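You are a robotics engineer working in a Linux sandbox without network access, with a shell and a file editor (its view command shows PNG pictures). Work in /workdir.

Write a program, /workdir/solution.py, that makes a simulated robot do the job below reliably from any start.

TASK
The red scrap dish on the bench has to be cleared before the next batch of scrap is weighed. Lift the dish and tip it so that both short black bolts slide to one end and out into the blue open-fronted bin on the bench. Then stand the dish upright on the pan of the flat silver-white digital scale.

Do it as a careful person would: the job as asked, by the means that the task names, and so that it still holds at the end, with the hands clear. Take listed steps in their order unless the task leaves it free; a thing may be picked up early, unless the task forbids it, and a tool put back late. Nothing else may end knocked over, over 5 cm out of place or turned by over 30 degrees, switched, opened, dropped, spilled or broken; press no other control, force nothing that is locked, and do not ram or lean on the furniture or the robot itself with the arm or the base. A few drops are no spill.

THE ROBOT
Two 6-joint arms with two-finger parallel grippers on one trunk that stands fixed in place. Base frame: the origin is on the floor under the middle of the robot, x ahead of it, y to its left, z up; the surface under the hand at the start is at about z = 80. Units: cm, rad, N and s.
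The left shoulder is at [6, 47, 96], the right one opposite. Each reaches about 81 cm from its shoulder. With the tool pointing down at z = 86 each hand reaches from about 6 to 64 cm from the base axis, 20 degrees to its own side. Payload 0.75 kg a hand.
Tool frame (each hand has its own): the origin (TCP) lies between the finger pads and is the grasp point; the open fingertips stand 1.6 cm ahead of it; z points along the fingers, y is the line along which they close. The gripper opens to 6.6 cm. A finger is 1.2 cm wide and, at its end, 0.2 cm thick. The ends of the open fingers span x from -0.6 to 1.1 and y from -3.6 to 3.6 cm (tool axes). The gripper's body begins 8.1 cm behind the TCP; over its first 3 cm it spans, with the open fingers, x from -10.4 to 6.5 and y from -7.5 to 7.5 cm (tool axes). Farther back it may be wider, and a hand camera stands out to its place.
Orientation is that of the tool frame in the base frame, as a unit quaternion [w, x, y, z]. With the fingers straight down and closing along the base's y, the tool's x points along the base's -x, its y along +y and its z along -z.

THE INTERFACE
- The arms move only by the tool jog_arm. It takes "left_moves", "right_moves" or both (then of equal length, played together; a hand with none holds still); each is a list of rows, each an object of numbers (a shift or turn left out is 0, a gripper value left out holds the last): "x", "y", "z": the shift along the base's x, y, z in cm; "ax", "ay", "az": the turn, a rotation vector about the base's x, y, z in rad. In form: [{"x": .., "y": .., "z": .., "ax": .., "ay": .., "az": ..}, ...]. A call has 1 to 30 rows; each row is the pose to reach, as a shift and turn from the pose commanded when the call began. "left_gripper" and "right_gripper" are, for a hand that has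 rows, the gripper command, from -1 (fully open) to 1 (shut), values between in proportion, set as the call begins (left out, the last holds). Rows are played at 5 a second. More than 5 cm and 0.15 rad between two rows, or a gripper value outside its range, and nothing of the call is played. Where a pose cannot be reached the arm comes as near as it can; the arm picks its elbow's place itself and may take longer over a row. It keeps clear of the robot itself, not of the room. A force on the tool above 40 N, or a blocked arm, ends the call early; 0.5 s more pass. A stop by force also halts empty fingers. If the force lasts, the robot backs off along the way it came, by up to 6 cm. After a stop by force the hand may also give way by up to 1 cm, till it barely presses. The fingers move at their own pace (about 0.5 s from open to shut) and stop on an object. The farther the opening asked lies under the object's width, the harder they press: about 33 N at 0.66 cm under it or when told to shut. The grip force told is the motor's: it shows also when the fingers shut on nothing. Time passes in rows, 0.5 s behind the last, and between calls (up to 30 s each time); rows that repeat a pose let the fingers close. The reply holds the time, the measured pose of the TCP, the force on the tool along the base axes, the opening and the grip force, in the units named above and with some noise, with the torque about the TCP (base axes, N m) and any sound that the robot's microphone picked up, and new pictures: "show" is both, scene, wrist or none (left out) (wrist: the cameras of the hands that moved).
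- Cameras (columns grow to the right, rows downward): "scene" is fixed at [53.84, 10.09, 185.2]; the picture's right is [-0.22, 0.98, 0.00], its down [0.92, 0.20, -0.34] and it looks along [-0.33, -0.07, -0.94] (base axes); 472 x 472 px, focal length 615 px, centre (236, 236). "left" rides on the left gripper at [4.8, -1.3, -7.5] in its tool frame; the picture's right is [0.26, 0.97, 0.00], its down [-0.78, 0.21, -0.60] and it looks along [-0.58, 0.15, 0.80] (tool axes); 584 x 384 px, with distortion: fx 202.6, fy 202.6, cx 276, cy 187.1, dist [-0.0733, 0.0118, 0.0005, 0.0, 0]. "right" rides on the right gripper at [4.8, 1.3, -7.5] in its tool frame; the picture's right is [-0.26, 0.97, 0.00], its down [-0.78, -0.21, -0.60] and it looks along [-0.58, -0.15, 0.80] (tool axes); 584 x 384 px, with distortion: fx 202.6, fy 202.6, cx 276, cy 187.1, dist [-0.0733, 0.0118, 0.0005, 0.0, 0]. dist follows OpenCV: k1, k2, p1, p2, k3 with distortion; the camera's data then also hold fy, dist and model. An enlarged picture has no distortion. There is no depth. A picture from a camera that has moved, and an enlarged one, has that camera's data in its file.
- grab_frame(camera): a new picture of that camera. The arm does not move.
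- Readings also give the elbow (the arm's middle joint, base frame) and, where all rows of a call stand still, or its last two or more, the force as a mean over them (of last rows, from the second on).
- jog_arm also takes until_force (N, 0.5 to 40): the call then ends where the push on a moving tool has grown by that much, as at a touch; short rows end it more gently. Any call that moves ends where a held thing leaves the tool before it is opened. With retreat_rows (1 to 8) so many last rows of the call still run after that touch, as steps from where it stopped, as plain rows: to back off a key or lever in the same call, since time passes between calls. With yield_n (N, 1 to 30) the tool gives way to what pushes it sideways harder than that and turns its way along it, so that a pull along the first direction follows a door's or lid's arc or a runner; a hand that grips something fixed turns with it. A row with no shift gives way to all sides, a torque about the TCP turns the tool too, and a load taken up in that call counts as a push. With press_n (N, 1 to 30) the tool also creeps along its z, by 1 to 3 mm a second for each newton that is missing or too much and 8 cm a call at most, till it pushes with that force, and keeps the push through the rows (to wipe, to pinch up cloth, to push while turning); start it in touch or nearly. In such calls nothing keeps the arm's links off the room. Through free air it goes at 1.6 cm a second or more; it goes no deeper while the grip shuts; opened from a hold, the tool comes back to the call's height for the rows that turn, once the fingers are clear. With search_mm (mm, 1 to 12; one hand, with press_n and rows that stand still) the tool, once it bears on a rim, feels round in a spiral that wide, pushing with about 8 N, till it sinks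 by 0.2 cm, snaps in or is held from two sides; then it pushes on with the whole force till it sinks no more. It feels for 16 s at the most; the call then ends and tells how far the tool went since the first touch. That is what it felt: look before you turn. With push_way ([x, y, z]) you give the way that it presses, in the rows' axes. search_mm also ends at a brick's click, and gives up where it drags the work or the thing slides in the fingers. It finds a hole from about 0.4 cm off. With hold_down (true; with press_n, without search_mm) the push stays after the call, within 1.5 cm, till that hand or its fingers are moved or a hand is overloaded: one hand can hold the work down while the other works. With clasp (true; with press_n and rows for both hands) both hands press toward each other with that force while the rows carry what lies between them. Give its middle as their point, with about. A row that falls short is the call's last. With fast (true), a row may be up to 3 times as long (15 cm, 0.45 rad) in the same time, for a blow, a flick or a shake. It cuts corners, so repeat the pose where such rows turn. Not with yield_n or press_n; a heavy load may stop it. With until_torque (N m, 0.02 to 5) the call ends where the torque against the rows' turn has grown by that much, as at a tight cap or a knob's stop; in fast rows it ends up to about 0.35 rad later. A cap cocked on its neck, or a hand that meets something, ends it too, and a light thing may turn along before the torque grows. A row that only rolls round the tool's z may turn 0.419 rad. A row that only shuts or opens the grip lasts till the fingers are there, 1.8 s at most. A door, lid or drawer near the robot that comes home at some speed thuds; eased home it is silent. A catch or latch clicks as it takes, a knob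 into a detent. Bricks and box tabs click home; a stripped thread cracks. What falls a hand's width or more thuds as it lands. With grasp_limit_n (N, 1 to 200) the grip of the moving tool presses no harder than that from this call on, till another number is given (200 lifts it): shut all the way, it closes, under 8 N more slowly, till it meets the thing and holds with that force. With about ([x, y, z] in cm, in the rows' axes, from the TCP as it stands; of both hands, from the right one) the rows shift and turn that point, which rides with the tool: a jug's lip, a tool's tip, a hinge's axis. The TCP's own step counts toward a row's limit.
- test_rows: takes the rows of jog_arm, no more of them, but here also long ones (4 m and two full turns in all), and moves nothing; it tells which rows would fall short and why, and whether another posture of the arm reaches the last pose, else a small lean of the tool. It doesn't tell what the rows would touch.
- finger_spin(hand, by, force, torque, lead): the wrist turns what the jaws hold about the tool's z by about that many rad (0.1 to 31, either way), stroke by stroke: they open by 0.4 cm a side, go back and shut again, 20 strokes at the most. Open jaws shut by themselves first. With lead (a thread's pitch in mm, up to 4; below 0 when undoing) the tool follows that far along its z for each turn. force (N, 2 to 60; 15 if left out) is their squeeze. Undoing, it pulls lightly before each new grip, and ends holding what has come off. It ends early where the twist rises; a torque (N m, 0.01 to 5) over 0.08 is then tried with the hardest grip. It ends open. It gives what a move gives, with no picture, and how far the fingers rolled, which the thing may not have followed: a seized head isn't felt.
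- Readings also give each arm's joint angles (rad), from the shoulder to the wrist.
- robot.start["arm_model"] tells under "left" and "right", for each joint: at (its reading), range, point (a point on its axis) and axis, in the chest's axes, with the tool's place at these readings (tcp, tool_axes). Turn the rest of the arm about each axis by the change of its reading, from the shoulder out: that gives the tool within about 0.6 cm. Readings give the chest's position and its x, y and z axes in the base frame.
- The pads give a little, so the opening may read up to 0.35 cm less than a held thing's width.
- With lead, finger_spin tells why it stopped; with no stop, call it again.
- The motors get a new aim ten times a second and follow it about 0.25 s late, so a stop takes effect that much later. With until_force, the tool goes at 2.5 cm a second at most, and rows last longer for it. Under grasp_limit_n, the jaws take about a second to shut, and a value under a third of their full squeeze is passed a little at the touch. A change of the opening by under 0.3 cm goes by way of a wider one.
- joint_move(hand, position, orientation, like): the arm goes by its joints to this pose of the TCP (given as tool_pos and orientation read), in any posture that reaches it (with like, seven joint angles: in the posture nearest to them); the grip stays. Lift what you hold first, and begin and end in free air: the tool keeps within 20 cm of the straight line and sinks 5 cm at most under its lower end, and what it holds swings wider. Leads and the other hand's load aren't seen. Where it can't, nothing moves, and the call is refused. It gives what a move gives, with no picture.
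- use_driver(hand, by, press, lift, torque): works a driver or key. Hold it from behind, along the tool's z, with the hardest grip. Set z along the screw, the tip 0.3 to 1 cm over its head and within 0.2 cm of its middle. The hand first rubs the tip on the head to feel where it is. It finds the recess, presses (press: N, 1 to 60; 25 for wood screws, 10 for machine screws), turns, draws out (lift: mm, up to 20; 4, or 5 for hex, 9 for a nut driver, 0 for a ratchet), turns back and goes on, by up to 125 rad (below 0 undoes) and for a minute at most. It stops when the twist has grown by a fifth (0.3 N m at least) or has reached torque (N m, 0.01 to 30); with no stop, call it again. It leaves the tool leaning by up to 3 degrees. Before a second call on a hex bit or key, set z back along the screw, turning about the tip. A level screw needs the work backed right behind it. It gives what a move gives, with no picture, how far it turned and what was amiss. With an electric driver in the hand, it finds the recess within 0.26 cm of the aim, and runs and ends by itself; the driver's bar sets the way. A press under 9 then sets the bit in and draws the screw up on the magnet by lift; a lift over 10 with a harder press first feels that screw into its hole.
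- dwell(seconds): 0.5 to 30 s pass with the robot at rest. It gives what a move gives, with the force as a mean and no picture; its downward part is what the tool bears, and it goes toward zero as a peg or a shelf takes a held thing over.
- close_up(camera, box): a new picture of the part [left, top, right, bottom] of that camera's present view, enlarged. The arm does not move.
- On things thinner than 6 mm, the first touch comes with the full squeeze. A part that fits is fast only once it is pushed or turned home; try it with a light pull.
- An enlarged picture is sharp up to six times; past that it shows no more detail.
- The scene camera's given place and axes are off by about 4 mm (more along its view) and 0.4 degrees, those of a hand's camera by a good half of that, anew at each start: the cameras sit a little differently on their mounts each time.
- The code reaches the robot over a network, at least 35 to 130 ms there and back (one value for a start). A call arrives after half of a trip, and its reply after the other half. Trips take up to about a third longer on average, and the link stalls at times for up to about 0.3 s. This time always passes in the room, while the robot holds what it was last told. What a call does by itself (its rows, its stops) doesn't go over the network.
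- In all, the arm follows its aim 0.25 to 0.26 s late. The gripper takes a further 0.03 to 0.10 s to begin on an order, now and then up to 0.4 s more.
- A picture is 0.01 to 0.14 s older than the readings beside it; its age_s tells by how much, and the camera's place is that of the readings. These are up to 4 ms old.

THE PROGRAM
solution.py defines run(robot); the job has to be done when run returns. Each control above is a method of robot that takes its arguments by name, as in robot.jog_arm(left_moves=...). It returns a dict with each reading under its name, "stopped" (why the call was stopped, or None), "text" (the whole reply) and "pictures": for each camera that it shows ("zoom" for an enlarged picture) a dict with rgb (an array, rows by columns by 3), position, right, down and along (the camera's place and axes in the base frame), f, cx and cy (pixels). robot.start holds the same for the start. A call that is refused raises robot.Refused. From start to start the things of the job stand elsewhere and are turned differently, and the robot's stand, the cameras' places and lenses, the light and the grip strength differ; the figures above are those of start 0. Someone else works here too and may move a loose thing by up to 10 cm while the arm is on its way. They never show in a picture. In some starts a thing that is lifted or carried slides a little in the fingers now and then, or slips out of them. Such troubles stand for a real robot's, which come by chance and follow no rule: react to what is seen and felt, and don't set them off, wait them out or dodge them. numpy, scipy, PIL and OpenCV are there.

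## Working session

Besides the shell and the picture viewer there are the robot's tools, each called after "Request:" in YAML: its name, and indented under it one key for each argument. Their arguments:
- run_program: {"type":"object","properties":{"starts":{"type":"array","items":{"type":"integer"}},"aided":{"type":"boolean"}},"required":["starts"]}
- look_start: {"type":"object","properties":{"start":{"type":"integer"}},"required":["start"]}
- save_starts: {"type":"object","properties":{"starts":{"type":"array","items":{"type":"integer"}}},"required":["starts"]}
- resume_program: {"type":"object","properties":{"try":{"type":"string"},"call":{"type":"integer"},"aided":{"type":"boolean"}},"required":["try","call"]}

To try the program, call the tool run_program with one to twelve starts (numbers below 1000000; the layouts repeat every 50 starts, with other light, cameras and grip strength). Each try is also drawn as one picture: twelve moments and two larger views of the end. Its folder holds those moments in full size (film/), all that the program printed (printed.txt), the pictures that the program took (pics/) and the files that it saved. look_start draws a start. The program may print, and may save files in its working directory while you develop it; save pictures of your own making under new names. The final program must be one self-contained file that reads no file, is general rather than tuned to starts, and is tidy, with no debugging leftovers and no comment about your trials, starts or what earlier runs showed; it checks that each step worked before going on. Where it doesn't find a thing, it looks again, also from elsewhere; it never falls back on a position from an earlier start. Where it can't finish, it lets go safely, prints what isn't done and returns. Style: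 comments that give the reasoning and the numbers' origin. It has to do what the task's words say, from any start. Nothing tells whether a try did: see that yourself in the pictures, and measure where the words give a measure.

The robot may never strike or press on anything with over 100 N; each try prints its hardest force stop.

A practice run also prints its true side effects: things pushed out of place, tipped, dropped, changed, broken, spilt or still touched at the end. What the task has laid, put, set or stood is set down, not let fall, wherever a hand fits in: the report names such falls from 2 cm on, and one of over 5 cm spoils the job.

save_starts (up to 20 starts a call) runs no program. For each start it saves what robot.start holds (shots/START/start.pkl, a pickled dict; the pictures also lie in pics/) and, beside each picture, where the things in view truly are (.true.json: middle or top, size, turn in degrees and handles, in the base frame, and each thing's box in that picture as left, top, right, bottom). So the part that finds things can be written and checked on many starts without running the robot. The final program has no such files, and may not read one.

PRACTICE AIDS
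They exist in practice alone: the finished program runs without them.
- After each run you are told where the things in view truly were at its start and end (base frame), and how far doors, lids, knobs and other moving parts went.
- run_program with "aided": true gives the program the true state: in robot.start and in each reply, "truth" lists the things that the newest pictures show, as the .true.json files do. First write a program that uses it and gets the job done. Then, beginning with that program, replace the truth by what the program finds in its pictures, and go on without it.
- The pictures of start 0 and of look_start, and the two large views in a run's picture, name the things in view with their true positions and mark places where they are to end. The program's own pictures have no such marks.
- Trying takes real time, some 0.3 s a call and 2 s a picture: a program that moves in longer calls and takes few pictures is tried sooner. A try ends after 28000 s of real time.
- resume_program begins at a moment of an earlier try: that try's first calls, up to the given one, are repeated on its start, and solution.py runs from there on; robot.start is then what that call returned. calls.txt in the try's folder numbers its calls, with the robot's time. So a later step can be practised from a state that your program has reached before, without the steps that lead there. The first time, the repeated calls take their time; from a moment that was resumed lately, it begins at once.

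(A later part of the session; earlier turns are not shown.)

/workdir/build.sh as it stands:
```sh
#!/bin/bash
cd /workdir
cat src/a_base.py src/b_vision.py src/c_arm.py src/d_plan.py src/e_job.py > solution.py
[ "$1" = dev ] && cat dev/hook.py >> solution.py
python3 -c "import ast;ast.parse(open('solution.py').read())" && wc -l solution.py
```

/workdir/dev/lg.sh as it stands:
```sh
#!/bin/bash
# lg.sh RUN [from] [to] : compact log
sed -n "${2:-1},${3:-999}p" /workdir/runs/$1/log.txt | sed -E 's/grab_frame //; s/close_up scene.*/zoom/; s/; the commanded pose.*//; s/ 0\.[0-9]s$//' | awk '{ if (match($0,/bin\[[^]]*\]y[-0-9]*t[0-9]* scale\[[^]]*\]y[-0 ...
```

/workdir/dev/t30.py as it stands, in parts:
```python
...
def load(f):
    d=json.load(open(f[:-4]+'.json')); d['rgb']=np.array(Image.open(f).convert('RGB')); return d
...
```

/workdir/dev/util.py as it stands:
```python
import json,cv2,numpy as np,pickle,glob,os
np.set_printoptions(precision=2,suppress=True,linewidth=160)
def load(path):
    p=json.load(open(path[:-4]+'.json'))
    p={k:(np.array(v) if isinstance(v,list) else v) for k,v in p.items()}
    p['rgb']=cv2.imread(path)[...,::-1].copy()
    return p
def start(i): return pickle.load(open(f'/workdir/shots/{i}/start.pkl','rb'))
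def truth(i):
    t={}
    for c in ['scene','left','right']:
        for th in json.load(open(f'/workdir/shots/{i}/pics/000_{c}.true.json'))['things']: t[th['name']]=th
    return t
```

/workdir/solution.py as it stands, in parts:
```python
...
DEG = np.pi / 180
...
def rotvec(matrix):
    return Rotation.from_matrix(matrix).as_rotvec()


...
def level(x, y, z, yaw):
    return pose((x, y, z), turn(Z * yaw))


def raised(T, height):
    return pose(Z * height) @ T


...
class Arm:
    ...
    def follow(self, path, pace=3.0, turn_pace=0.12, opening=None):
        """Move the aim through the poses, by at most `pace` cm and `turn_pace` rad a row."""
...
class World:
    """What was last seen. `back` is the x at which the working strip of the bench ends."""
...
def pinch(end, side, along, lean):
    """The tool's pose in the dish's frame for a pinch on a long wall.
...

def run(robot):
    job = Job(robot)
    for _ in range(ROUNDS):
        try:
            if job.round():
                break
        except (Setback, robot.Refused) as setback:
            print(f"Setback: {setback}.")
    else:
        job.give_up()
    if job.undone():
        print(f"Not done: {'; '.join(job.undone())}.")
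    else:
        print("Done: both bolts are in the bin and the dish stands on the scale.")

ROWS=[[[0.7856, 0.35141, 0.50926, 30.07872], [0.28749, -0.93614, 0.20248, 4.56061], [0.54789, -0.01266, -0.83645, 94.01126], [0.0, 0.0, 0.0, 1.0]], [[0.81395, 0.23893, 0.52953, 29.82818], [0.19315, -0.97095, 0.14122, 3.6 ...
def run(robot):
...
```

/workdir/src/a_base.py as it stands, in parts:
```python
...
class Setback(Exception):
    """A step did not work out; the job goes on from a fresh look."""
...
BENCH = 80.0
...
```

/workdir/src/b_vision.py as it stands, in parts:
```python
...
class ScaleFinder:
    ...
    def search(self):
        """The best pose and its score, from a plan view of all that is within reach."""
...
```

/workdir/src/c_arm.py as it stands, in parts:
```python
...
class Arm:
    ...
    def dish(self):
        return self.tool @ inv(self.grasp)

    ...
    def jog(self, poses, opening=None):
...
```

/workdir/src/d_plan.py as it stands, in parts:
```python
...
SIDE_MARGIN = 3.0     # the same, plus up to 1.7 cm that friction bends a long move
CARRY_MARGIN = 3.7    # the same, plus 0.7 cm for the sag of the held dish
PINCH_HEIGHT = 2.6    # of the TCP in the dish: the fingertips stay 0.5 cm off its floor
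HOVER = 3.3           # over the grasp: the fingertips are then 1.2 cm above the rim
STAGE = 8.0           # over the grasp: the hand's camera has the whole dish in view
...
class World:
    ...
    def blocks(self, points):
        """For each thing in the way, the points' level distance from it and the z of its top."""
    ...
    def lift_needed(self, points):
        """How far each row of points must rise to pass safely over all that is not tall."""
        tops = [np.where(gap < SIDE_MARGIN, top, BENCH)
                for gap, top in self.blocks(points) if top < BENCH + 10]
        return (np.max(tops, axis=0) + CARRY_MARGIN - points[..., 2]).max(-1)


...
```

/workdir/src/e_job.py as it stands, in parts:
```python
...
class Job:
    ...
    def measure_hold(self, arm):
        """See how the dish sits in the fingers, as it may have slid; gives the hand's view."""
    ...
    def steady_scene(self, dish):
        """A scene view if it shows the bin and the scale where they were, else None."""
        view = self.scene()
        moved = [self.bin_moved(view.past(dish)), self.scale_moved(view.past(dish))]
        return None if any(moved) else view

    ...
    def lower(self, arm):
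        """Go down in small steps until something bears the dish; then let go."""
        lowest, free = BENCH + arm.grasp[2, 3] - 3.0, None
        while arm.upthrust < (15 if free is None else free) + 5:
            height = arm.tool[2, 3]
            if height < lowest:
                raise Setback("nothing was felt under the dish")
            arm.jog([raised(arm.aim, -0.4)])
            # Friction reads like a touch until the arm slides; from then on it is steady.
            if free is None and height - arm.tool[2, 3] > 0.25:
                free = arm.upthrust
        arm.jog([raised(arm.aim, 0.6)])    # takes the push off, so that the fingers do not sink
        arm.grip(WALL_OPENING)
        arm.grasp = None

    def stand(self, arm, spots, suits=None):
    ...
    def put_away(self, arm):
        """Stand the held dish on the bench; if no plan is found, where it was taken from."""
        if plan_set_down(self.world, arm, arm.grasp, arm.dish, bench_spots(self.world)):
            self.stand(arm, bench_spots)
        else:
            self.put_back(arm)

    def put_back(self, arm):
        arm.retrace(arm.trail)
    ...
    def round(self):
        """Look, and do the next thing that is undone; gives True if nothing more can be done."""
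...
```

```bash
cd /workdir && W=170 dev/lg.sh 026_start24 | grep -v "track\|find_scale\|_moved\|zoom" | sed -n 45,130p
```

```text
> round
 35 r 6 t 47.7 [34.68,-11.06,88.88] F [-2.2,-1.8,-8.9] q [0.51,1.43,1.07] w 2.39 0.1  
 36 r 11 t 50.5 [17.13,-23.76,112.24] F [5.4,9.0,7.1] q [0.0,1.77,1.12] w 2.39 0.0  
 37 scene dish[35.2,-6.9,81.5]y-23t0  b[[33.8,-6.3,81.6],[36.5,-7.5,81.6]]
 = find_standing dish [36.0,-7.7,80.0]y156t0 1.00
 = bolts_in_dish [[34.4,-7.2,81.6],[37.2,-8.4,81.6]]
 = find_standing bin [37.1,12.1,80.0]y-178t0 1.00
> take left
 39 l 30 t 60.3 [32.87,-10.11,90.44] F [-8.5,27.1,-2.3] q [-0.41,1.2,-2.21] w 2.36 0.0  
 40 left dish[35.2,-6.9,81.5]y-23t0 
 41 l 2 t 61.5 [32.99,-9.41,86.0] F [9.0,-24.9,-1.9] q [-0.48,1.05,-2.12] w 2.36 0.1  
 42 left dish[35.2,-6.9,81.5]y-23t0 
 43 scene dish[35.2,-6.9,81.5]y-23t0 
 44 l 5 t 63.6 [33.06,-9.68,84.83] F [2.6,-6.6,5.3] q [-0.51,0.98,-2.07] w 2.36 0.0  
 45 l 4 t 65.0 [32.85,-9.24,82.32] F [-1.9,2.9,3.4] q [-0.5,0.98,-2.08] w 2.36 0.0  
 46 left dish[35.2,-6.9,81.5]y-23t0 
 47 l 5 t 67.0 [32.89,-9.27,82.31] F [0.7,-3.6,5.6] q [-0.51,0.97,-2.07] w 0.2 32.7  
 48 l 5 t 68.6 [32.66,-8.67,83.21] F [-1.4,1.7,-9.6] q [-0.48,1.05,-2.11] w 0.2 33.1  
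 49 left dish[35.1,-6.1,82.6]y-24t3  b[[33.6,-5.7,82.7],[36.4,-6.8,82.6]]
 = measure_hold [1.8,3.7,2.1] lean -30 roll 0 twist 0
 = take [1.5,3.8,2.6] lean -30 roll -0 twist 0 1.1s
 50 scene dish[35.1,-6.1,82.6]y-24t3  b[[33.6,-5.7,82.7],[36.4,-6.8,82.7]]
 51 l 30 t 76.0 [37.18,18.86,92.23] F [20.4,-15.2,-1.6] q [0.16,1.87,0.31] w 0.2 33.0  
 52 l 9 t 78.3 [40.49,18.77,92.58] F [18.2,-9.4,-1.7] q [0.48,1.49,1.08] w 0.2 33.1  
> tip left
 53 left dish[41.9,14.4,91.7]y-140t2  b[[44.7,14.5,91.4],[39.4,11.8,91.7]]
 = measure_hold [1.8,3.8,2.4] lean -33 roll -1 twist 1
 54 scene dish[41.9,14.4,91.7]y-139t2 
 = true_offset [1.1,-1.1,0.1] seen in bin [-1.7,1.7,12.8]
 56 l 16 t 82.8 [37.62,16.05,97.8] F [1.2,-2.4,3.6] q [-0.65,1.4,1.88] w 0.2 33.1  
LIP tilt 70 69 true [-1.2,1.9,11.0] read [-1.6,1.5,11.7] aim [-1.7,1.6,10.9] axis [0.61,-0.8,-0.01] bolts [[-4.2,2.3,11.9],[-2.8,1.2,11.7]]
 57 left dish[39.8,12.9,95.2]y-139t69  b[[40.5,10.6,91.9],[38.9,11.7,91.7]]
 = measure_hold [2.0,3.8,2.6] lean -35 roll -1 twist 1
 58 scene dish[39.8,12.9,95.2]y-139t69 
 = true_offset [-0.1,-1.3,-0.9] seen in bin [-0.9,1.9,10.4]
 60 l 10 t 86.0 [35.87,15.79,96.67] F [1.5,-0.2,3.0] q [-0.92,1.51,2.09] w 0.2 33.0  
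LIP tilt 90 87 true [-1.2,0.5,9.0] read [-1.9,0.2,9.7] aim [-2.0,0.3,9.1] axis [0.6,-0.8,-0.01] bolts [[-3.8,1.2,10.5],[-2.4,0.2,10.2]]
 61 scene dish[38.5,13.2,94.0]y-149t87  b[[39.9,11.6,90.5],[38.5,12.6,90.2]]
 = true_offset [-0.1,-1.4,0.4] seen in bin [-0.8,0.9,10.1]
 63 l 16 t 90.3 [32.78,13.56,95.39] F [-2.7,16.4,2.9] q [-1.29,1.9,2.29] w 0.2 32.9  ['heard: thud']
LIP tilt 125 122 true [-1.5,-0.5,8.4] read [-1.9,-0.3,9.4] aim [-2.0,0.3,9.1] axis [0.6,-0.8,0.02] bolts [[0.6,5.2,1.2],[2.5,3.6,1.4]]
 65 l 24 t 97.3 [40.39,18.87,95.27] F [-17.4,8.1,-3.3] q [0.48,1.52,1.1] w 0.2 32.9  
 66 left dish[41.7,14.4,94.2]y-139t5  b[[35.7,7.5,81.2],[33.7,9.0,81.4]]
 = measure_hold [2.0,3.8,2.5] lean -35 roll -2 twist 1
 = bolts_in_dish []
> stand left
!!! no place for the dish is within reach
> round
> put_back left
 67 l 30 t 104.8 [33.41,5.39,95.1] F [-5.2,12.1,0.3] q [-0.45,1.78,-1.12] w 0.2 33.2  
 68 l 16 t 108.6 [32.8,-9.02,87.67] F [-8.0,23.3,0.1] q [-0.46,1.1,-2.16] w 0.2 32.6  
> lower left
 69 l 1 t 109.4 [32.88,-9.16,87.49] F [-4.2,12.7,2.4] q [-0.46,1.1,-2.15] w 0.2 32.5  
 70 l 1 t 110.1 [32.91,-9.24,87.21] F [-3.1,7.0,3.9] q [-0.46,1.09,-2.15] w 0.2 33.0  
 71 l 1 t 110.9 [32.95,-9.31,86.86] F [-0.9,2.7,4.0] q [-0.46,1.08,-2.14] w 0.2 33.5  
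 72 l 1 t 111.7 [32.98,-9.43,86.68] F [1.9,-5.6,5.6] q [-0.47,1.08,-2.14] w 0.2 33.0  
 73 l 1 t 112.4 [32.95,-9.35,86.24] F [0.5,-3.5,5.3] q [-0.47,1.06,-2.13] w 0.2 32.4  
 74 l 1 t 113.2 [32.93,-9.38,85.85] F [2.1,-5.9,5.1] q [-0.47,1.06,-2.13] w 0.2 32.8  
 75 l 1 t 114.0 [32.94,-9.35,85.45] F [2.0,-4.8,4.3] q [-0.48,1.05,-2.12] w 0.2 32.3  
 76 l 1 t 114.7 [32.93,-9.36,85.04] F [1.4,-5.8,4.6] q [-0.48,1.04,-2.11] w 0.2 32.9  
 77 l 1 t 115.5 [32.91,-9.34,84.73] F [1.5,-5.5,5.4] q [-0.48,1.03,-2.11] w 0.2 33.4  
 78 l 1 t 116.3 [32.91,-9.3,84.14] F [-0.6,2.6,4.2] q [-0.48,1.03,-2.11] w 0.2 33.1  
 79 l 1 t 117.0 [33.03,-9.39,84.06] F [1.8,-8.0,5.5] q [-0.49,1.01,-2.1] w 0.2 33.1  
 80 l 1 t 117.8 [33.06,-9.46,84.0] F [3.1,-10.1,7.7] q [-0.5,1.0,-2.09] w 0.2 32.4  
 81 l 1 t 118.6 [33.04,-9.5,83.89] F [1.4,-7.5,8.3] q [-0.5,1.0,-2.09] w 0.2 33.0  
 82 l 1 t 119.5 [33.04,-9.5,83.52] F [0.6,-6.1,8.9] q [-0.5,0.99,-2.08] w 0.2 32.6  
 83 l 1 t 120.3 [33.03,-9.42,83.4] F [-3.7,11.6,3.5] q [-0.5,0.99,-2.08] w 0.2 32.4  
 84 l 5 t 122.5 [33.03,-9.41,83.43] F [-3.7,12.0,-1.2] q [-0.5,0.99,-2.08] w 2.41 0.0  
 85 l 6 t 124.3 [32.84,-8.92,88.24] F [-1.0,2.7,-7.0] q [-0.45,1.16,-2.18] w 2.41 0.0  
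 86 l 30 t 130.9 [17.15,23.85,112.46] F [5.8,-9.3,6.6] q [-0.01,1.77,1.12] w 2.41 0.1  
 87 scene dish[35.7,-7.0,81.5]y-24t0 
 = find_standing dish [36.6,-7.8,80.0]y155t0 1.00
 = bolts_in_dish []
 = find_standing bin [37.1,12.1,80.0]y-178t0 1.00
> count_binned
 89 scene dish[35.7,-7.0,81.5]y-24t0 
 = bolts_in_bin [[34.2,7.9,81.2],[36.5,6.5,81.2]]
> take right
 91 r 23 t 138.0 [33.29,-11.22,90.6] F [-6.5,-13.8,0.7] q [-0.54,1.22,-1.35] w 2.39 0.1  
 92 right dish[35.7,-7.0,81.5]y-24t0 
 93 r 3 t 139.4 [32.79,-9.27,87.69] F [1.2,3.9,5.2] q [-0.55,1.06,-1.19] w 2.39 0.0  
 94 right dish[35.7,-7.0,81.5]y-24t0 
 95 r 2 t 140.6 [32.36,-9.86,85.94] F [2.1,4.5,6.7] q [-0.56,1.03,-1.16] w 2.39 0.0  
 96 right dish[35.7,-7.0,81.5]y-24t0 
 97 scene dish[35.7,-7.0,81.5]y-24t0 
 98 r 5 t 142.8 [32.23,-9.98,82.56] F [2.0,4.0,5.4] q [-0.6,0.96,-1.1] w 2.39 0.0  
```

```bash
cd /workdir && sed -n 66,78p runs/026_start74/calls.txt | cut -c1-200; python3 - <<'E'
import re
s=open('solution.py').read()
i=s.index('ROWS=[[[')
j=s.index('def run(robot):',i)
s=s[:j]+'''def run(robot):
    def look(tag,rd):
        r=robot.grab_frame(camera='scene'); r2=robot.grab_frame(camera='left')
        L={t['name']:t for t in r['truth']+r2['truth']}
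        print(tag,rd['left_tool_pos'],rd['left_contact_force'],[(n[:9],L[n]['centre'],L[n]['yaw'],L[n]['tilt']) for n in ('scrap dish','reject bin') if n in L])
    P=[np.array(T) for T in ROWS]; look(0,robot.start)
    for i in range(1,10,2):
        A=P[i-1]
        rd=robot.jog_arm(left_moves=[dict(zip(("x","y","z","ax","ay","az"),map(float,np.r_[T[:3,3]-A[:3,3],rotvec(T[:3,:3]@A[:3,:3].T)]))) for T in P[i:i+2]])
        look(i+1,rd)
'''
open('solution.py','w').write(s)
E
```

```text
66 97.1 s close_up
67 101.0 s jog_arm
68 101.1 s grab_frame
69 102.6 s dwell
70 108.0 s jog_arm
71 108.1 s grab_frame
72 115.8 s jog_arm
73 119.4 s jog_arm
74 121.3 s jog_arm
75 123.0 s jog_arm
76 125.0 s jog_arm
77 126.7 s jog_arm
78 128.8 s jog_arm
```

Request:
resume_program:
  try: "026_start74"
  call: 72
  aided: true

```text
start 74: the program ran to its end; ended at 122 s after 17 calls; force stops 0; side effects: rejects dish is still touched; picture: runs/028_start74/film.png
truly, at the start (base frame, cm): scrap dish middle [35.0, -5.0, 81.5], turned -90.0 degrees; reject bin middle [36.1, 12.7, 83.7], turned -178.0 degrees; short reject bolt middle [35.0, -3.5, 81.6], turned -90.0 degrees; short reject bolt middle [35.0, -6.5, 81.6], turned -90.0 degrees; digital scale pan top [37.8, -27.0, 81.8], turned -90.0 degrees; digital scale middle [36.0, -27.0, 80.9], turned -90.0 degrees; digital scale tare button middle [27.4, -32.5, 81.9], slid to -0.0 (shut 0.0, open 0.2); left nest clamp middle [60.5, -16.9, 88.2], turned to 0.0 degrees (shut 0.0, open 100.0); flange bolt middle [54.5, 6.0, 82.6], turned -67.0 degrees; flange bolt middle [54.5, 10.5, 82.6], turned -90.0 degrees; alignment pin middle [54.5, -10.0, 82.7], turned -70.0 degrees; flange bolt middle [54.5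, 1.5, 82.6], turned -44.0 degrees; alignment pin middle [54.5, -6.5, 82.7], turned -90.0 degrees; flange bolt middle [58.0, 6.0, 82.6], turned 2.0 degrees; flange bolt middle [58.0, 10.5, 82.6], turned -21.0 degrees; direction switch middle [61.4, 34.0, 107.5], slid to 0.0 (shut 0.0, open 1.2)
truly, at the end (base frame, cm): scrap dish middle [31.9, -2.4, 89.8], turned -47.0 degrees; reject bin middle [36.0, 12.7, 83.7], turned -179.0 degrees; short reject bolt middle [33.9, 7.4, 81.2], turned -12.0 degrees; short reject bolt middle [39.5, 9.8, 81.2], turned -7.0 degrees; digital scale pan top [37.8, -27.0, 81.8], turned -90.0 degrees; digital scale middle [36.0, -27.0, 80.9], turned -90.0 degrees; alignment pin middle [54.5, -6.5, 82.7], turned -90.0 degrees; flange bolt middle [54.5, 1.5, 82.6], turned -44.0 degrees; alignment pin middle [54.5, -10.0, 82.7], turned -70.0 degrees; flange bolt middle [54.5, 6.0, 82.6], turned -67.0 degrees; digital scale tare button middle [27.4, -32.5, 81.9], slid to -0.0 (shut 0.0, open 0.2); flange bolt middle [54.5, 10.5, 82.6], turned -90.0 degrees; flange bolt middle [58.0, 1.5, 82.6], turned 25.0 degrees; flange bolt middle [58.0, 6.0, 82.6], turned 2.0 degrees; bolt tray middle [58.0, 6.0, 81.8], turned -90.0 degrees; flange bolt middle [58.0, 10.5, 82.6], turned -21.0 degrees
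truly, parts that move: digital scale tare button slides from 0 (shut) to 2 (open) mm: -0 at the start, -0 to -0 on the way, -0 at the end; left nest clamp turns from 0 (shut) to 100 (open) degrees: 0 at the start, 0 to 0 on the way, 0 at the end; direction switch slides from 0 (shut) to 12 (open) mm: 0 at the start, 0 to 0 on the way, 0 at the end
0 [29.89, 4.94, 92.59] [6.2, -21.7, -1.7] [('scrap dis', [28.9, 8.6, 89.7], 21.0, 6), ('reject bi', [36.0, 12.7, 83.7], -179.0, 0)]
2 [29.34, 3.16, 92.67] [5.1, -20.3, -0.6] [('scrap dis', [29.3, 6.8, 89.9], 7.0, 5), ('reject bi', [36.0, 12.7, 83.7], -179.0, 0)]
4 [29.04, 1.41, 92.5] [5.4, -20.0, -1.6] [('scrap dis', [29.9, 4.7, 89.7], -6.0, 5), ('reject bi', [36.0, 12.7, 83.7], -179.0, 0)]
6 [28.73, -0.4, 92.5] [4.6, -19.9, -1.4] [('scrap dis', [30.5, 2.4, 89.8], -20.0, 5), ('reject bi', [36.0, 12.7, 83.7], -179.0, 0)]
8 [28.75, -2.27, 92.44] [4.4, -17.8, -2.5] [('scrap dis', [31.3, -0.1, 89.9], -33.0, 5), ('reject bi', [36.0, 12.7, 83.7], -179.0, 0)]
10 [28.81, -3.75, 92.58] [-3.5, 5.3, -5.0] [('scrap dis', [31.9, -2.4, 89.8], -47.0, 6), ('reject bi', [36.0, 12.7, 83.7], -179.0, 0)]
```

```bash
cd /workdir && ./build.sh && cat > dev/clear.py <<'E'
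import re,glob,pickle,numpy as np
rows=[]
for d in sorted(glob.glob('runs/0[12]*_start*')):
    try: L=open(d+'/log.txt').read().split('\n'); J=pickle.load(open(d+'/jogs.pkl','rb'))
    except Exception: continue
    k=-1; ctx=''; prevhold=None
    for i,l in enumerate(L):
        if l.startswith('>'): ctx=l
        m=re.match(r'\s+\d+ ([lr]) (\d+) t [\d.]+ (\[[^\]]*\])',l)
        if m:
            if 'stopped' in l: continue
            k+=1; last=(m.group(1),int(m.group(2)),eval(m.group(3)),k,ctx,i)
        m=re.match(r'\s+\d+ grab_frame (left|right) .*?dish(\[[^\]]*\])y(-?\d+)t(\d+)',l)
        if m and i+2<len(L) and 'measure_hold' in L[i+2] and int(m.group(4))<25 and last[5]>=i-2 and k<len(J):
            h=eval(re.search(r'\[[^\]]*\]',L[i+2]).group(0)); t=eval(m.group(2)); j=J[k]
            if abs(j['tool'][2,3]-last[2][2])>0.02: continue
            if prevhold is not None:
                rows.append((d[5:],ctx,last[0],last[1],j['aim'][2,3]-j['tool'][2,3], j['tool'][2,3]-(h[2]-1.5)-t[2], j['aim'][2,3]-(prevhold[2]-1.5)-t[2]+np.sin(np.radians(int(m.group(4))))*5,t,int(m.group(4))))
            prevhold=h
for key in ('> tip','> stand','> take'):
  for side in 'lr':
    R=[r for r in rows if r[1].startswith(key) and r[2]==side and r[3]>5]
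    if not R: continue
    A=np.array([r[4:7] for r in R]); print(key,side,len(R),'sag',np.percentile(A[:,0],[0,50,95,100]).round(1),'readerr',np.percentile(A[:,1],[0,50,95,100]).round(1),'total',np.percentile(A[:,2],[0,50,95,100]).round(1))
for r in sorted(rows,key=lambda r:-r[6])[:14]: print(r[0],r[1],r[3],np.round(r[4:7],1),r[7],r[8])
E
python3 dev/clear.py
```

```text
1361 solution.py
> tip l 124 sag [-0.8 -0.1  1.6  1.9] readerr [-1.3  0.1  0.9  1.4] total [-0.8  0.6  2.   3.1]
> stand l 56 sag [-0.8 -0.3  0.6  1.9] readerr [-1.3  0.1  0.7  0.8] total [-0.8  0.4  1.8  2.4]
> stand r 67 sag [-0.7  0.5  1.1  1.6] readerr [-0.8  0.2  1.   1.5] total [-0.5  1.2  2.2  2.8]
021_start168 > take right 5 [2.2 1.9 4.3] [45.0, -0.6, 82.6] 3
014_start57 > take right 5 [2.9 0.5 4.1] [28.8, 10.2, 82.6] 4
017_start152 > take right 5 [2.3 1.2 3.8] [40.8, -0.5, 82.8] 4
017_start118 > take right 5 [2.1 1.2 3.7] [37.4, 3.4, 82.9] 3
018_start162 > take right 5 [ 3.6 -0.   3.7] [28.4, 9.2, 82.5] 4
014_start68 > take right 5 [2.2 1.2 3.7] [39.3, 2.4, 82.8] 4
012_start17 > take right 5 [2.5 0.8 3.6] [33.5, -0.7, 82.9] 3
015_start58 > take right 5 [1.9 1.  3.5] [36.3, -2.2, 82.9] 3
014_start53 > take right 5 [2.4 0.5 3.5] [32.2, -1.8, 83.1] 3
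016_start103 > stand right 2 [1.5 0.9 3.5] [32.6, -1.4, 82.4] 8
016_start110 > take left 5 [2.5 0.6 3.4] [39.1, 0.0, 82.5] 3
016_start100 > take right 5 [2.4 0.6 3.2] [39.5, 1.1, 82.6] 3
016_start107 > take right 5 [2.2 0.6 3.2] [35.1, 2.8, 82.7] 3
013_start53 > tip left 30 [1.7 0.2 3.1] [38.2, 15.2, 91.6] 12
```

```bash
cd /workdir && cat > dev/events.py <<'E'
import re,glob,numpy as np
n=0
for d in sorted(glob.glob('runs/0[012]*_start*')):
    try: L=open(d+'/log.txt').read().split('\n')
    except Exception: continue
    last={}; ctxs=[]; ok=False
    for i,l in enumerate(L):
        if l.startswith('>'): ctxs.append(l[2:].replace('left','l').replace('right','r'))
        for name in ('bin','scale'):
            m=re.search(name+r'(\[[^\]]*\])y(-?\d+)t',l)
            if m and 'grab_frame' in l:
                ok=True; p=np.array(eval(m.group(1)))
                if name in last and np.linalg.norm(p-last[name])>1: print(d[5:],name,last[name][:2],p[:2],[c for c in ctxs if c!='round'][-4:],l.split()[0])
                last[name]=p
    n+=ok
print(n)
E
python3 dev/events.py
```

```text
017_start119 bin [42.9 15.7] [41.  23.7] ['take r', 'stand r', 'lower r', 'take l'] 40
026_start74 bin [36.1 12.7] [34.1 -1. ] ['stand l', 'stand l', 'stand l', 'stand l'] 79
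026_start74 bin [34.1 -1. ] [34.3  4.3] ['stand l', 'stand l', 'put_back l', 'lower l'] 93
85
```

```bash
cd /workdir && nproc && export OMP_NUM_THREADS=1 OPENBLAS_NUM_THREADS=1 && (time python3 dev/mc.py 0 60 > dev/mc_before.txt) 2>&1 | grep real; grep -c '!!!' dev/mc_before.txt; grep '!!!' dev/mc_before.txt
python3 - <<'E'
s=open('src/d_plan.py').read()
s=s.replace('''CARRY_MARGIN = 3.7    # the same, plus 0.7 cm for the sag of the held dish
''','''CARRY_MARGIN = 3.7    # the same, plus 0.7 cm for the sag of the held dish
EDGE_MARGIN = 5.5     # the same, plus a slide in the fingers: the dish must not catch on an edge
''')
s=s.replace('''        tops = [np.where(gap < SIDE_MARGIN, top, BENCH)
                for gap, top in self.blocks(points) if top < BENCH + 10]
        return (np.max(tops, axis=0) + CARRY_MARGIN - points[..., 2]).max(-1)
''','''        safe = [np.where(gap < SIDE_MARGIN, top + EDGE_MARGIN, BENCH + CARRY_MARGIN)
                for gap, top in self.blocks(points) if top < BENCH + 10]
        return (np.max(safe, axis=0) - points[..., 2]).max(-1)
''')
open('src/d_plan.py','w').write(s)
E
python3 dev/mc.py 0 60 > dev/mc_after.txt; grep -c '!!!' dev/mc_after.txt; grep '!!!' dev/mc_after.txt; diff <(sed 's/ t [0-9]*$//' dev/mc_before.txt) <(sed 's/ t [0-9]*$//' dev/mc_after.txt) | grep -c '^>'
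```

```text
2
real	3m30.216s
0
0
1
```

```bash
cd /workdir && python3 - <<'E'
s=open('src/e_job.py').read()
s=s.replace('''        """Stand the held dish on the bench; if no plan is found, where it was taken from."""
''','''        """Stand the held dish on the bench; if no plan is found, where it was taken from."""
        # After a setback the dish may bear on something, and things may stand elsewhere.
        with suppress(Setback):
            arm.follow([raised(arm.aim, 3)], pace=1.0)
            self.measure_hold(arm)
        self.steady_scene(arm.dish)
''')
open('src/e_job.py','w').write(s)
E
./build.sh dev && cat >> solution.py <<'E'
_J = Job.__init__
def _J2(self, robot):
    _J(self, robot)
    self.world = World(level(35.3,-5.7,80,157*DEG), level(36.6,13.3,80,-179*DEG), level(36.2,-26.6,80,-90*DEG), 47.2)
    a = self.arms[0]; a.grasp = pinch(-1, 1, -1.5, 33*DEG); a.trail=[a.aim]; self.tips = 1
Job.__init__ = _J2
E
ls shots/0; grep -n "arm_model" runs/026_start74/calls.txt | head -2
```

```text
1462 solution.py
pics
start.pkl
```

Request:
resume_program:
  try: "026_start74"
  call: 73
  aided: true

```text
start 74: the program ran to its end; ended at 181 s after 63 calls; force stops 0; side effects: none; picture: runs/029_start74/film.png
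truly, at the start (base frame, cm): scrap dish middle [35.0, -5.0, 81.5], turned -90.0 degrees; reject bin middle [36.1, 12.7, 83.7], turned -178.0 degrees; short reject bolt middle [35.0, -3.5, 81.6], turned -90.0 degrees; short reject bolt middle [35.0, -6.5, 81.6], turned -90.0 degrees; digital scale pan top [37.8, -27.0, 81.8], turned -90.0 degrees; digital scale middle [36.0, -27.0, 80.9], turned -90.0 degrees; digital scale tare button middle [27.4, -32.5, 81.9], slid to -0.0 (shut 0.0, open 0.2); left nest clamp middle [60.5, -16.9, 88.2], turned to 0.0 degrees (shut 0.0, open 100.0); flange bolt middle [54.5, 6.0, 82.6], turned -67.0 degrees; flange bolt middle [54.5, 10.5, 82.6], turned -90.0 degrees; alignment pin middle [54.5, -10.0, 82.7], turned -70.0 degrees; flange bolt middle [54.5, 1.5, 82.6], turned -44.0 degrees; alignment pin middle [54.5, -6.5, 82.7], turned -90.0 degrees; flange bolt middle [58.0, 6.0, 82.6], turned 2.0 degrees; flange bolt middle [58.0, 10.5, 82.6], turned -21.0 degrees; direction switch middle [61.4, 34.0, 107.5], slid to 0.0 (shut 0.0, open 1.2)
truly, at the end (base frame, cm): scrap dish middle [37.7, -26.4, 83.3], turned -52.0 degrees; reject bin middle [36.0, 12.7, 83.7], turned -179.0 degrees; short reject bolt middle [33.9, 7.4, 81.2], turned -12.0 degrees; short reject bolt middle [39.5, 9.8, 81.2], turned -7.0 degrees; digital scale pan top [37.8, -27.0, 81.8], turned -90.0 degrees; digital scale tare button middle [27.4, -32.5, 81.9], slid to -0.0 (shut 0.0, open 0.2); digital scale middle [36.0, -27.0, 80.9], turned -90.0 degrees
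truly, parts that move: digital scale tare button slides from 0 (shut) to 2 (open) mm: -0 at the start, -0 to -0 on the way, -0 at the end; left nest clamp turns from 0 (shut) to 100 (open) degrees: 0 at the start, 0 to 0 on the way, 0 at the end; direction switch slides from 0 (shut) to 12 (open) mm: 0 at the start, 0 to 0 on the way, 0 at the end; right bench drawer slides from 0 (shut) to 330 (open) mm: 0 at the start, 0 to 0 on the way, 0 at the end
Done: both bolts are in the bin and the dish stands on the scale.
```

```bash
cd /workdir && ./build.sh dev && cat >> solution.py <<'E'
_J = Job.__init__
def _J2(self, robot):
    _J(self, robot)
    self.world = World(level(35.3,-5.7,80,157*DEG), level(36.6,21.3,80,-179*DEG), level(36.2,-26.6,80,-90*DEG), 47.2)
    a = self.arms[0]; a.grasp = pinch(-1, 1, -1.5, 33*DEG); a.trail=[a.aim]; self.tips = 1
    try: a.follow([raised(a.aim, -12)], pace=2.0)
    except Setback as e: print(e)
Job.__init__ = _J2
E
```

```text
1462 solution.py
```

Request:
resume_program:
  try: "026_start74"
  call: 70
  aided: true

```text
start 74: the program ran to its end; ended at 148 s after 58 calls; force stops 0; side effects: rejects dish was dropped, not set down; picture: runs/030_start74/film.png
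truly, at the start (base frame, cm): scrap dish middle [35.0, -5.0, 81.5], turned -90.0 degrees; reject bin middle [36.1, 12.7, 83.7], turned -178.0 degrees; short reject bolt middle [35.0, -3.5, 81.6], turned -90.0 degrees; short reject bolt middle [35.0, -6.5, 81.6], turned -90.0 degrees; digital scale pan top [37.8, -27.0, 81.8], turned -90.0 degrees; digital scale middle [36.0, -27.0, 80.9], turned -90.0 degrees; digital scale tare button middle [27.4, -32.5, 81.9], slid to -0.0 (shut 0.0, open 0.2); left nest clamp middle [60.5, -16.9, 88.2], turned to 0.0 degrees (shut 0.0, open 100.0); flange bolt middle [54.5, 6.0, 82.6], turned -67.0 degrees; flange bolt middle [54.5, 10.5, 82.6], turned -90.0 degrees; alignment pin middle [54.5, -10.0, 82.7], turned -70.0 degrees; flange bolt middle [54.5, 1.5, 82.6], turned -44.0 degrees; alignment pin middle [54.5, -6.5, 82.7], turned -90.0 degrees; flange bolt middle [58.0, 6.0, 82.6], turned 2.0 degrees; flange bolt middle [58.0, 10.5, 82.6], turned -21.0 degrees; direction switch middle [61.4, 34.0, 107.5], slid to 0.0 (shut 0.0, open 1.2)
truly, at the end (base frame, cm): scrap dish middle [43.1, 15.3, 81.5], turned -95.0 degrees; reject bin middle [32.3, 14.9, 83.7], turned 170.0 degrees; short reject bolt middle [35.7, 7.9, 81.7], turned -102.0 degrees; short reject bolt middle [35.4, 10.9, 81.2], turned 60.0 degrees; digital scale pan top [37.8, -27.0, 81.8], turned -90.0 degrees; digital scale tare button middle [27.4, -32.5, 81.9], slid to -0.0 (shut 0.0, open 0.2); digital scale middle [36.0, -27.0, 80.9], turned -90.0 degrees
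truly, parts that move: digital scale tare button slides from 0 (shut) to 2 (open) mm: -0 at the start, -0 to -0 on the way, -0 at the end; left nest clamp turns from 0 (shut) to 100 (open) degrees: 0 at the start, 0 to 0 on the way, 0 at the end; direction switch slides from 0 (shut) to 12 (open) mm: 0 at the start, 0 to 0 on the way, 0 at the end; test bolt turns from 0 (shut) to 790 (open) degrees: 0 at the start, 0 to 0 on the way, 0 at the end
Setback: neither arm can go on with the dish from where it stands.
Setback: neither arm can go on with the dish from where it stands.
Setback: neither arm can go on with the dish from where it stands.
Setback: neither arm can go on with the dish from where it stands.
Setback: neither arm can go on with the dish from where it stands.
Setback: neither arm can go on with the dish from where it stands.
Setback: neither arm can go on with the dish from where it stands.
Setback: neither arm can go on with the dish from where it stands.
Setback: neither arm can go on with the dish from where it stands.
Setback: neither arm can go on with the dish from where it stands.
Setback: neither arm can go on with the dish from where it stands.
Setback: neither arm can go on with the dish from where it stands.
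Setback: neither arm can go on with the dish from where it stands.
Setback: neither arm can go on with the dish from where it stands.
Setback: neither arm can go on with the dish from where it stands.
Not done: the dish does not stand on the scale.
```

```bash
cd /workdir && W=170 dev/lg.sh 030_start74 | grep -v "find_scale\|zoom" | sed -n 1,60p
```

```text
 1 l 6 t 109.9 [41.11,18.97,87.09] F [5.3,2.5,34.4] q [0.54,1.25,0.93] w 0.39 33.0  
> round
 2 l 3 t 111.0 [40.32,19.5,87.08] F [-2.6,2.6,6.6] q [0.52,1.29,0.95] w 0.38 32.9  
 3 left dish[42.4,15.6,86.8]y-133t17 bin[38.3,13.2,86.5]y171t39 b[[39.6,6.3,82.1],[39.2,9.4,81.9]]
 = track dish [42.0,16.0,85.0]y45t13 0.99
 = measure_hold [1.6,3.3,2.6] lean -38 roll 9 twist -1
 4 scene dish[42.4,15.6,86.8]y-133t16 bin[38.3,13.2,86.5]y171t39
 = track bin [38.3,13.9,80.0]y173t0 0.68
 = bin_moved True
 = scale_moved False
> put_back left
 5 l 6 t 113.5 [39.89,19.65,95.32] F [-1.3,0.6,-8.9] q [0.48,1.55,1.1] w 0.17 33.0  
> lower left
 6 l 1 t 114.2 [39.9,19.65,95.37] F [7.8,-3.9,-2.6] q [0.48,1.55,1.1] w 0.17 32.4  
 7 l 1 t 115.0 [40.05,19.58,95.36] F [14.8,-6.7,1.2] q [0.48,1.54,1.1] w 0.17 33.2  
 8 l 1 t 115.8 [40.03,19.58,95.1] F [14.7,-7.1,2.2] q [0.48,1.53,1.09] w 0.17 32.9  
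 9 l 1 t 116.6 [40.03,19.59,94.88] F [13.3,-6.0,2.7] q [0.48,1.52,1.09] w 0.17 33.3  
 10 l 1 t 117.3 [39.99,19.63,94.6] F [10.9,-5.2,2.5] q [0.48,1.51,1.08] w 0.17 33.1  
 11 l 1 t 118.1 [39.95,19.64,94.34] F [11.4,-5.0,3.2] q [0.48,1.5,1.08] w 0.17 32.2  
 12 l 1 t 118.9 [39.93,19.65,94.06] F [8.9,-3.6,4.1] q [0.48,1.49,1.07] w 0.17 32.7  
 13 l 1 t 119.7 [40.03,19.62,93.91] F [5.9,-2.8,4.0] q [0.48,1.48,1.06] w 0.17 33.1  
 14 l 1 t 120.4 [40.02,19.65,93.7] F [4.7,-2.5,5.7] q [0.48,1.47,1.06] w 0.17 32.1  
 15 l 1 t 121.2 [40.08,19.61,93.35] F [3.8,-1.8,5.4] q [0.48,1.46,1.05] w 0.17 33.1  
 16 l 1 t 122.0 [40.08,19.63,93.01] F [3.4,-0.8,6.2] q [0.48,1.45,1.05] w 0.17 33.1  
 17 l 1 t 122.8 [40.07,19.64,92.53] F [2.6,-1.4,6.5] q [0.48,1.44,1.04] w 0.17 33.0  
 18 l 1 t 123.5 [40.09,19.64,92.21] F [3.1,-1.3,5.1] q [0.48,1.43,1.04] w 0.17 32.8  
 19 l 1 t 124.3 [40.09,19.6,91.84] F [3.6,-2.0,5.3] q [0.48,1.42,1.03] w 0.17 33.7  
 20 l 1 t 125.1 [39.99,19.68,91.38] F [3.7,-1.9,5.7] q [0.48,1.41,1.02] w 0.17 33.1  
 21 l 1 t 125.8 [39.97,19.67,90.96] F [3.1,-1.4,5.0] q [0.48,1.4,1.02] w 0.17 33.1  
 22 l 1 t 126.6 [40.0,19.61,90.7] F [2.0,0.3,7.1] q [0.49,1.39,1.01] w 0.17 32.0  
 23 l 1 t 127.4 [39.99,19.5,90.6] F [3.9,0.0,9.7] q [0.49,1.38,1.0] w 0.17 33.0  
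 24 l 1 t 128.2 [39.95,19.51,90.59] F [-3.6,1.8,2.3] q [0.49,1.39,1.01] w 0.17 32.9  
 25 l 5 t 129.9 [39.94,19.65,90.52] F [-9.5,5.2,0.3] q [0.48,1.39,1.02] w 2.42 0.2  
 26 l 12 t 132.9 [17.38,23.23,111.59] F [5.8,-9.4,6.2] q [0.01,1.75,1.11] w 2.42 0.0  
 27 scene dish[43.1,15.3,81.5]y-95t0 bin[32.3,14.9,83.7]y170t0 scale[36.0,-27.0,80.9]y-90t0 b[[35.7,7.9,81.7],[35.4,10.9,81.2]]
 = find_standing dish [43.7,15.9,80.0]y85t0 1.00
 = bolts_in_dish []
 = find_standing bin [33.0,15.6,80.0]y170t0 1.00
> count_binned
 29 scene dish[43.1,15.3,81.5]y-95t0 
 = track bin [33.0,15.6,80.0]y170t0 1.00
 = bolts_in_bin [[36.2,8.3,81.2],[36.0,11.5,81.2]]
!!! neither arm can go on with the dish from where it stands
> round
 31 scene dish[43.1,15.3,81.5]y-95t0 
 = find_standing dish [43.7,15.9,80.0]y85t0 1.00
 = bolts_in_dish []
 = find_standing bin [33.0,15.6,80.0]y170t0 1.00
!!! neither arm can go on with the dish from where it stands
> round
 33 scene dish[43.1,15.3,81.5]y-95t0 
 = find_standing dish [43.7,15.9,80.0]y84t0 1.00
 = bolts_in_dish []
 = find_standing bin [33.0,15.6,80.0]y170t0 1.00
!!! neither arm can go on with the dish from where it stands
> round
 35 scene dish[43.1,15.3,81.5]y-95t0 
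 = find_standing dish [43.7,15.9,80.0]y85t0 1.00
 = bolts_in_dish []
 = find_standing bin [32.9,15.6,80.0]y170t0 1.00
```

```bash
cd /workdir && python3 - <<'E'
s=open('src/e_job.py').read()
s=s.replace('''        arm.jog([raised(arm.aim, 0.6)])    # takes the push off, so that the fingers do not sink
''','''        arm.jog([raised(arm.aim, 0.6)])    # takes the push off, so that the fingers do not sink
        if arm.dish[2, 3] > BENCH + 5:     # between the heights of the pan and of the bin's rim
            raise Setback("the dish has met something on its way down")
''')
open('src/e_job.py','w').write(s)
E
./build.sh dev
```

```text
1464 solution.py
```

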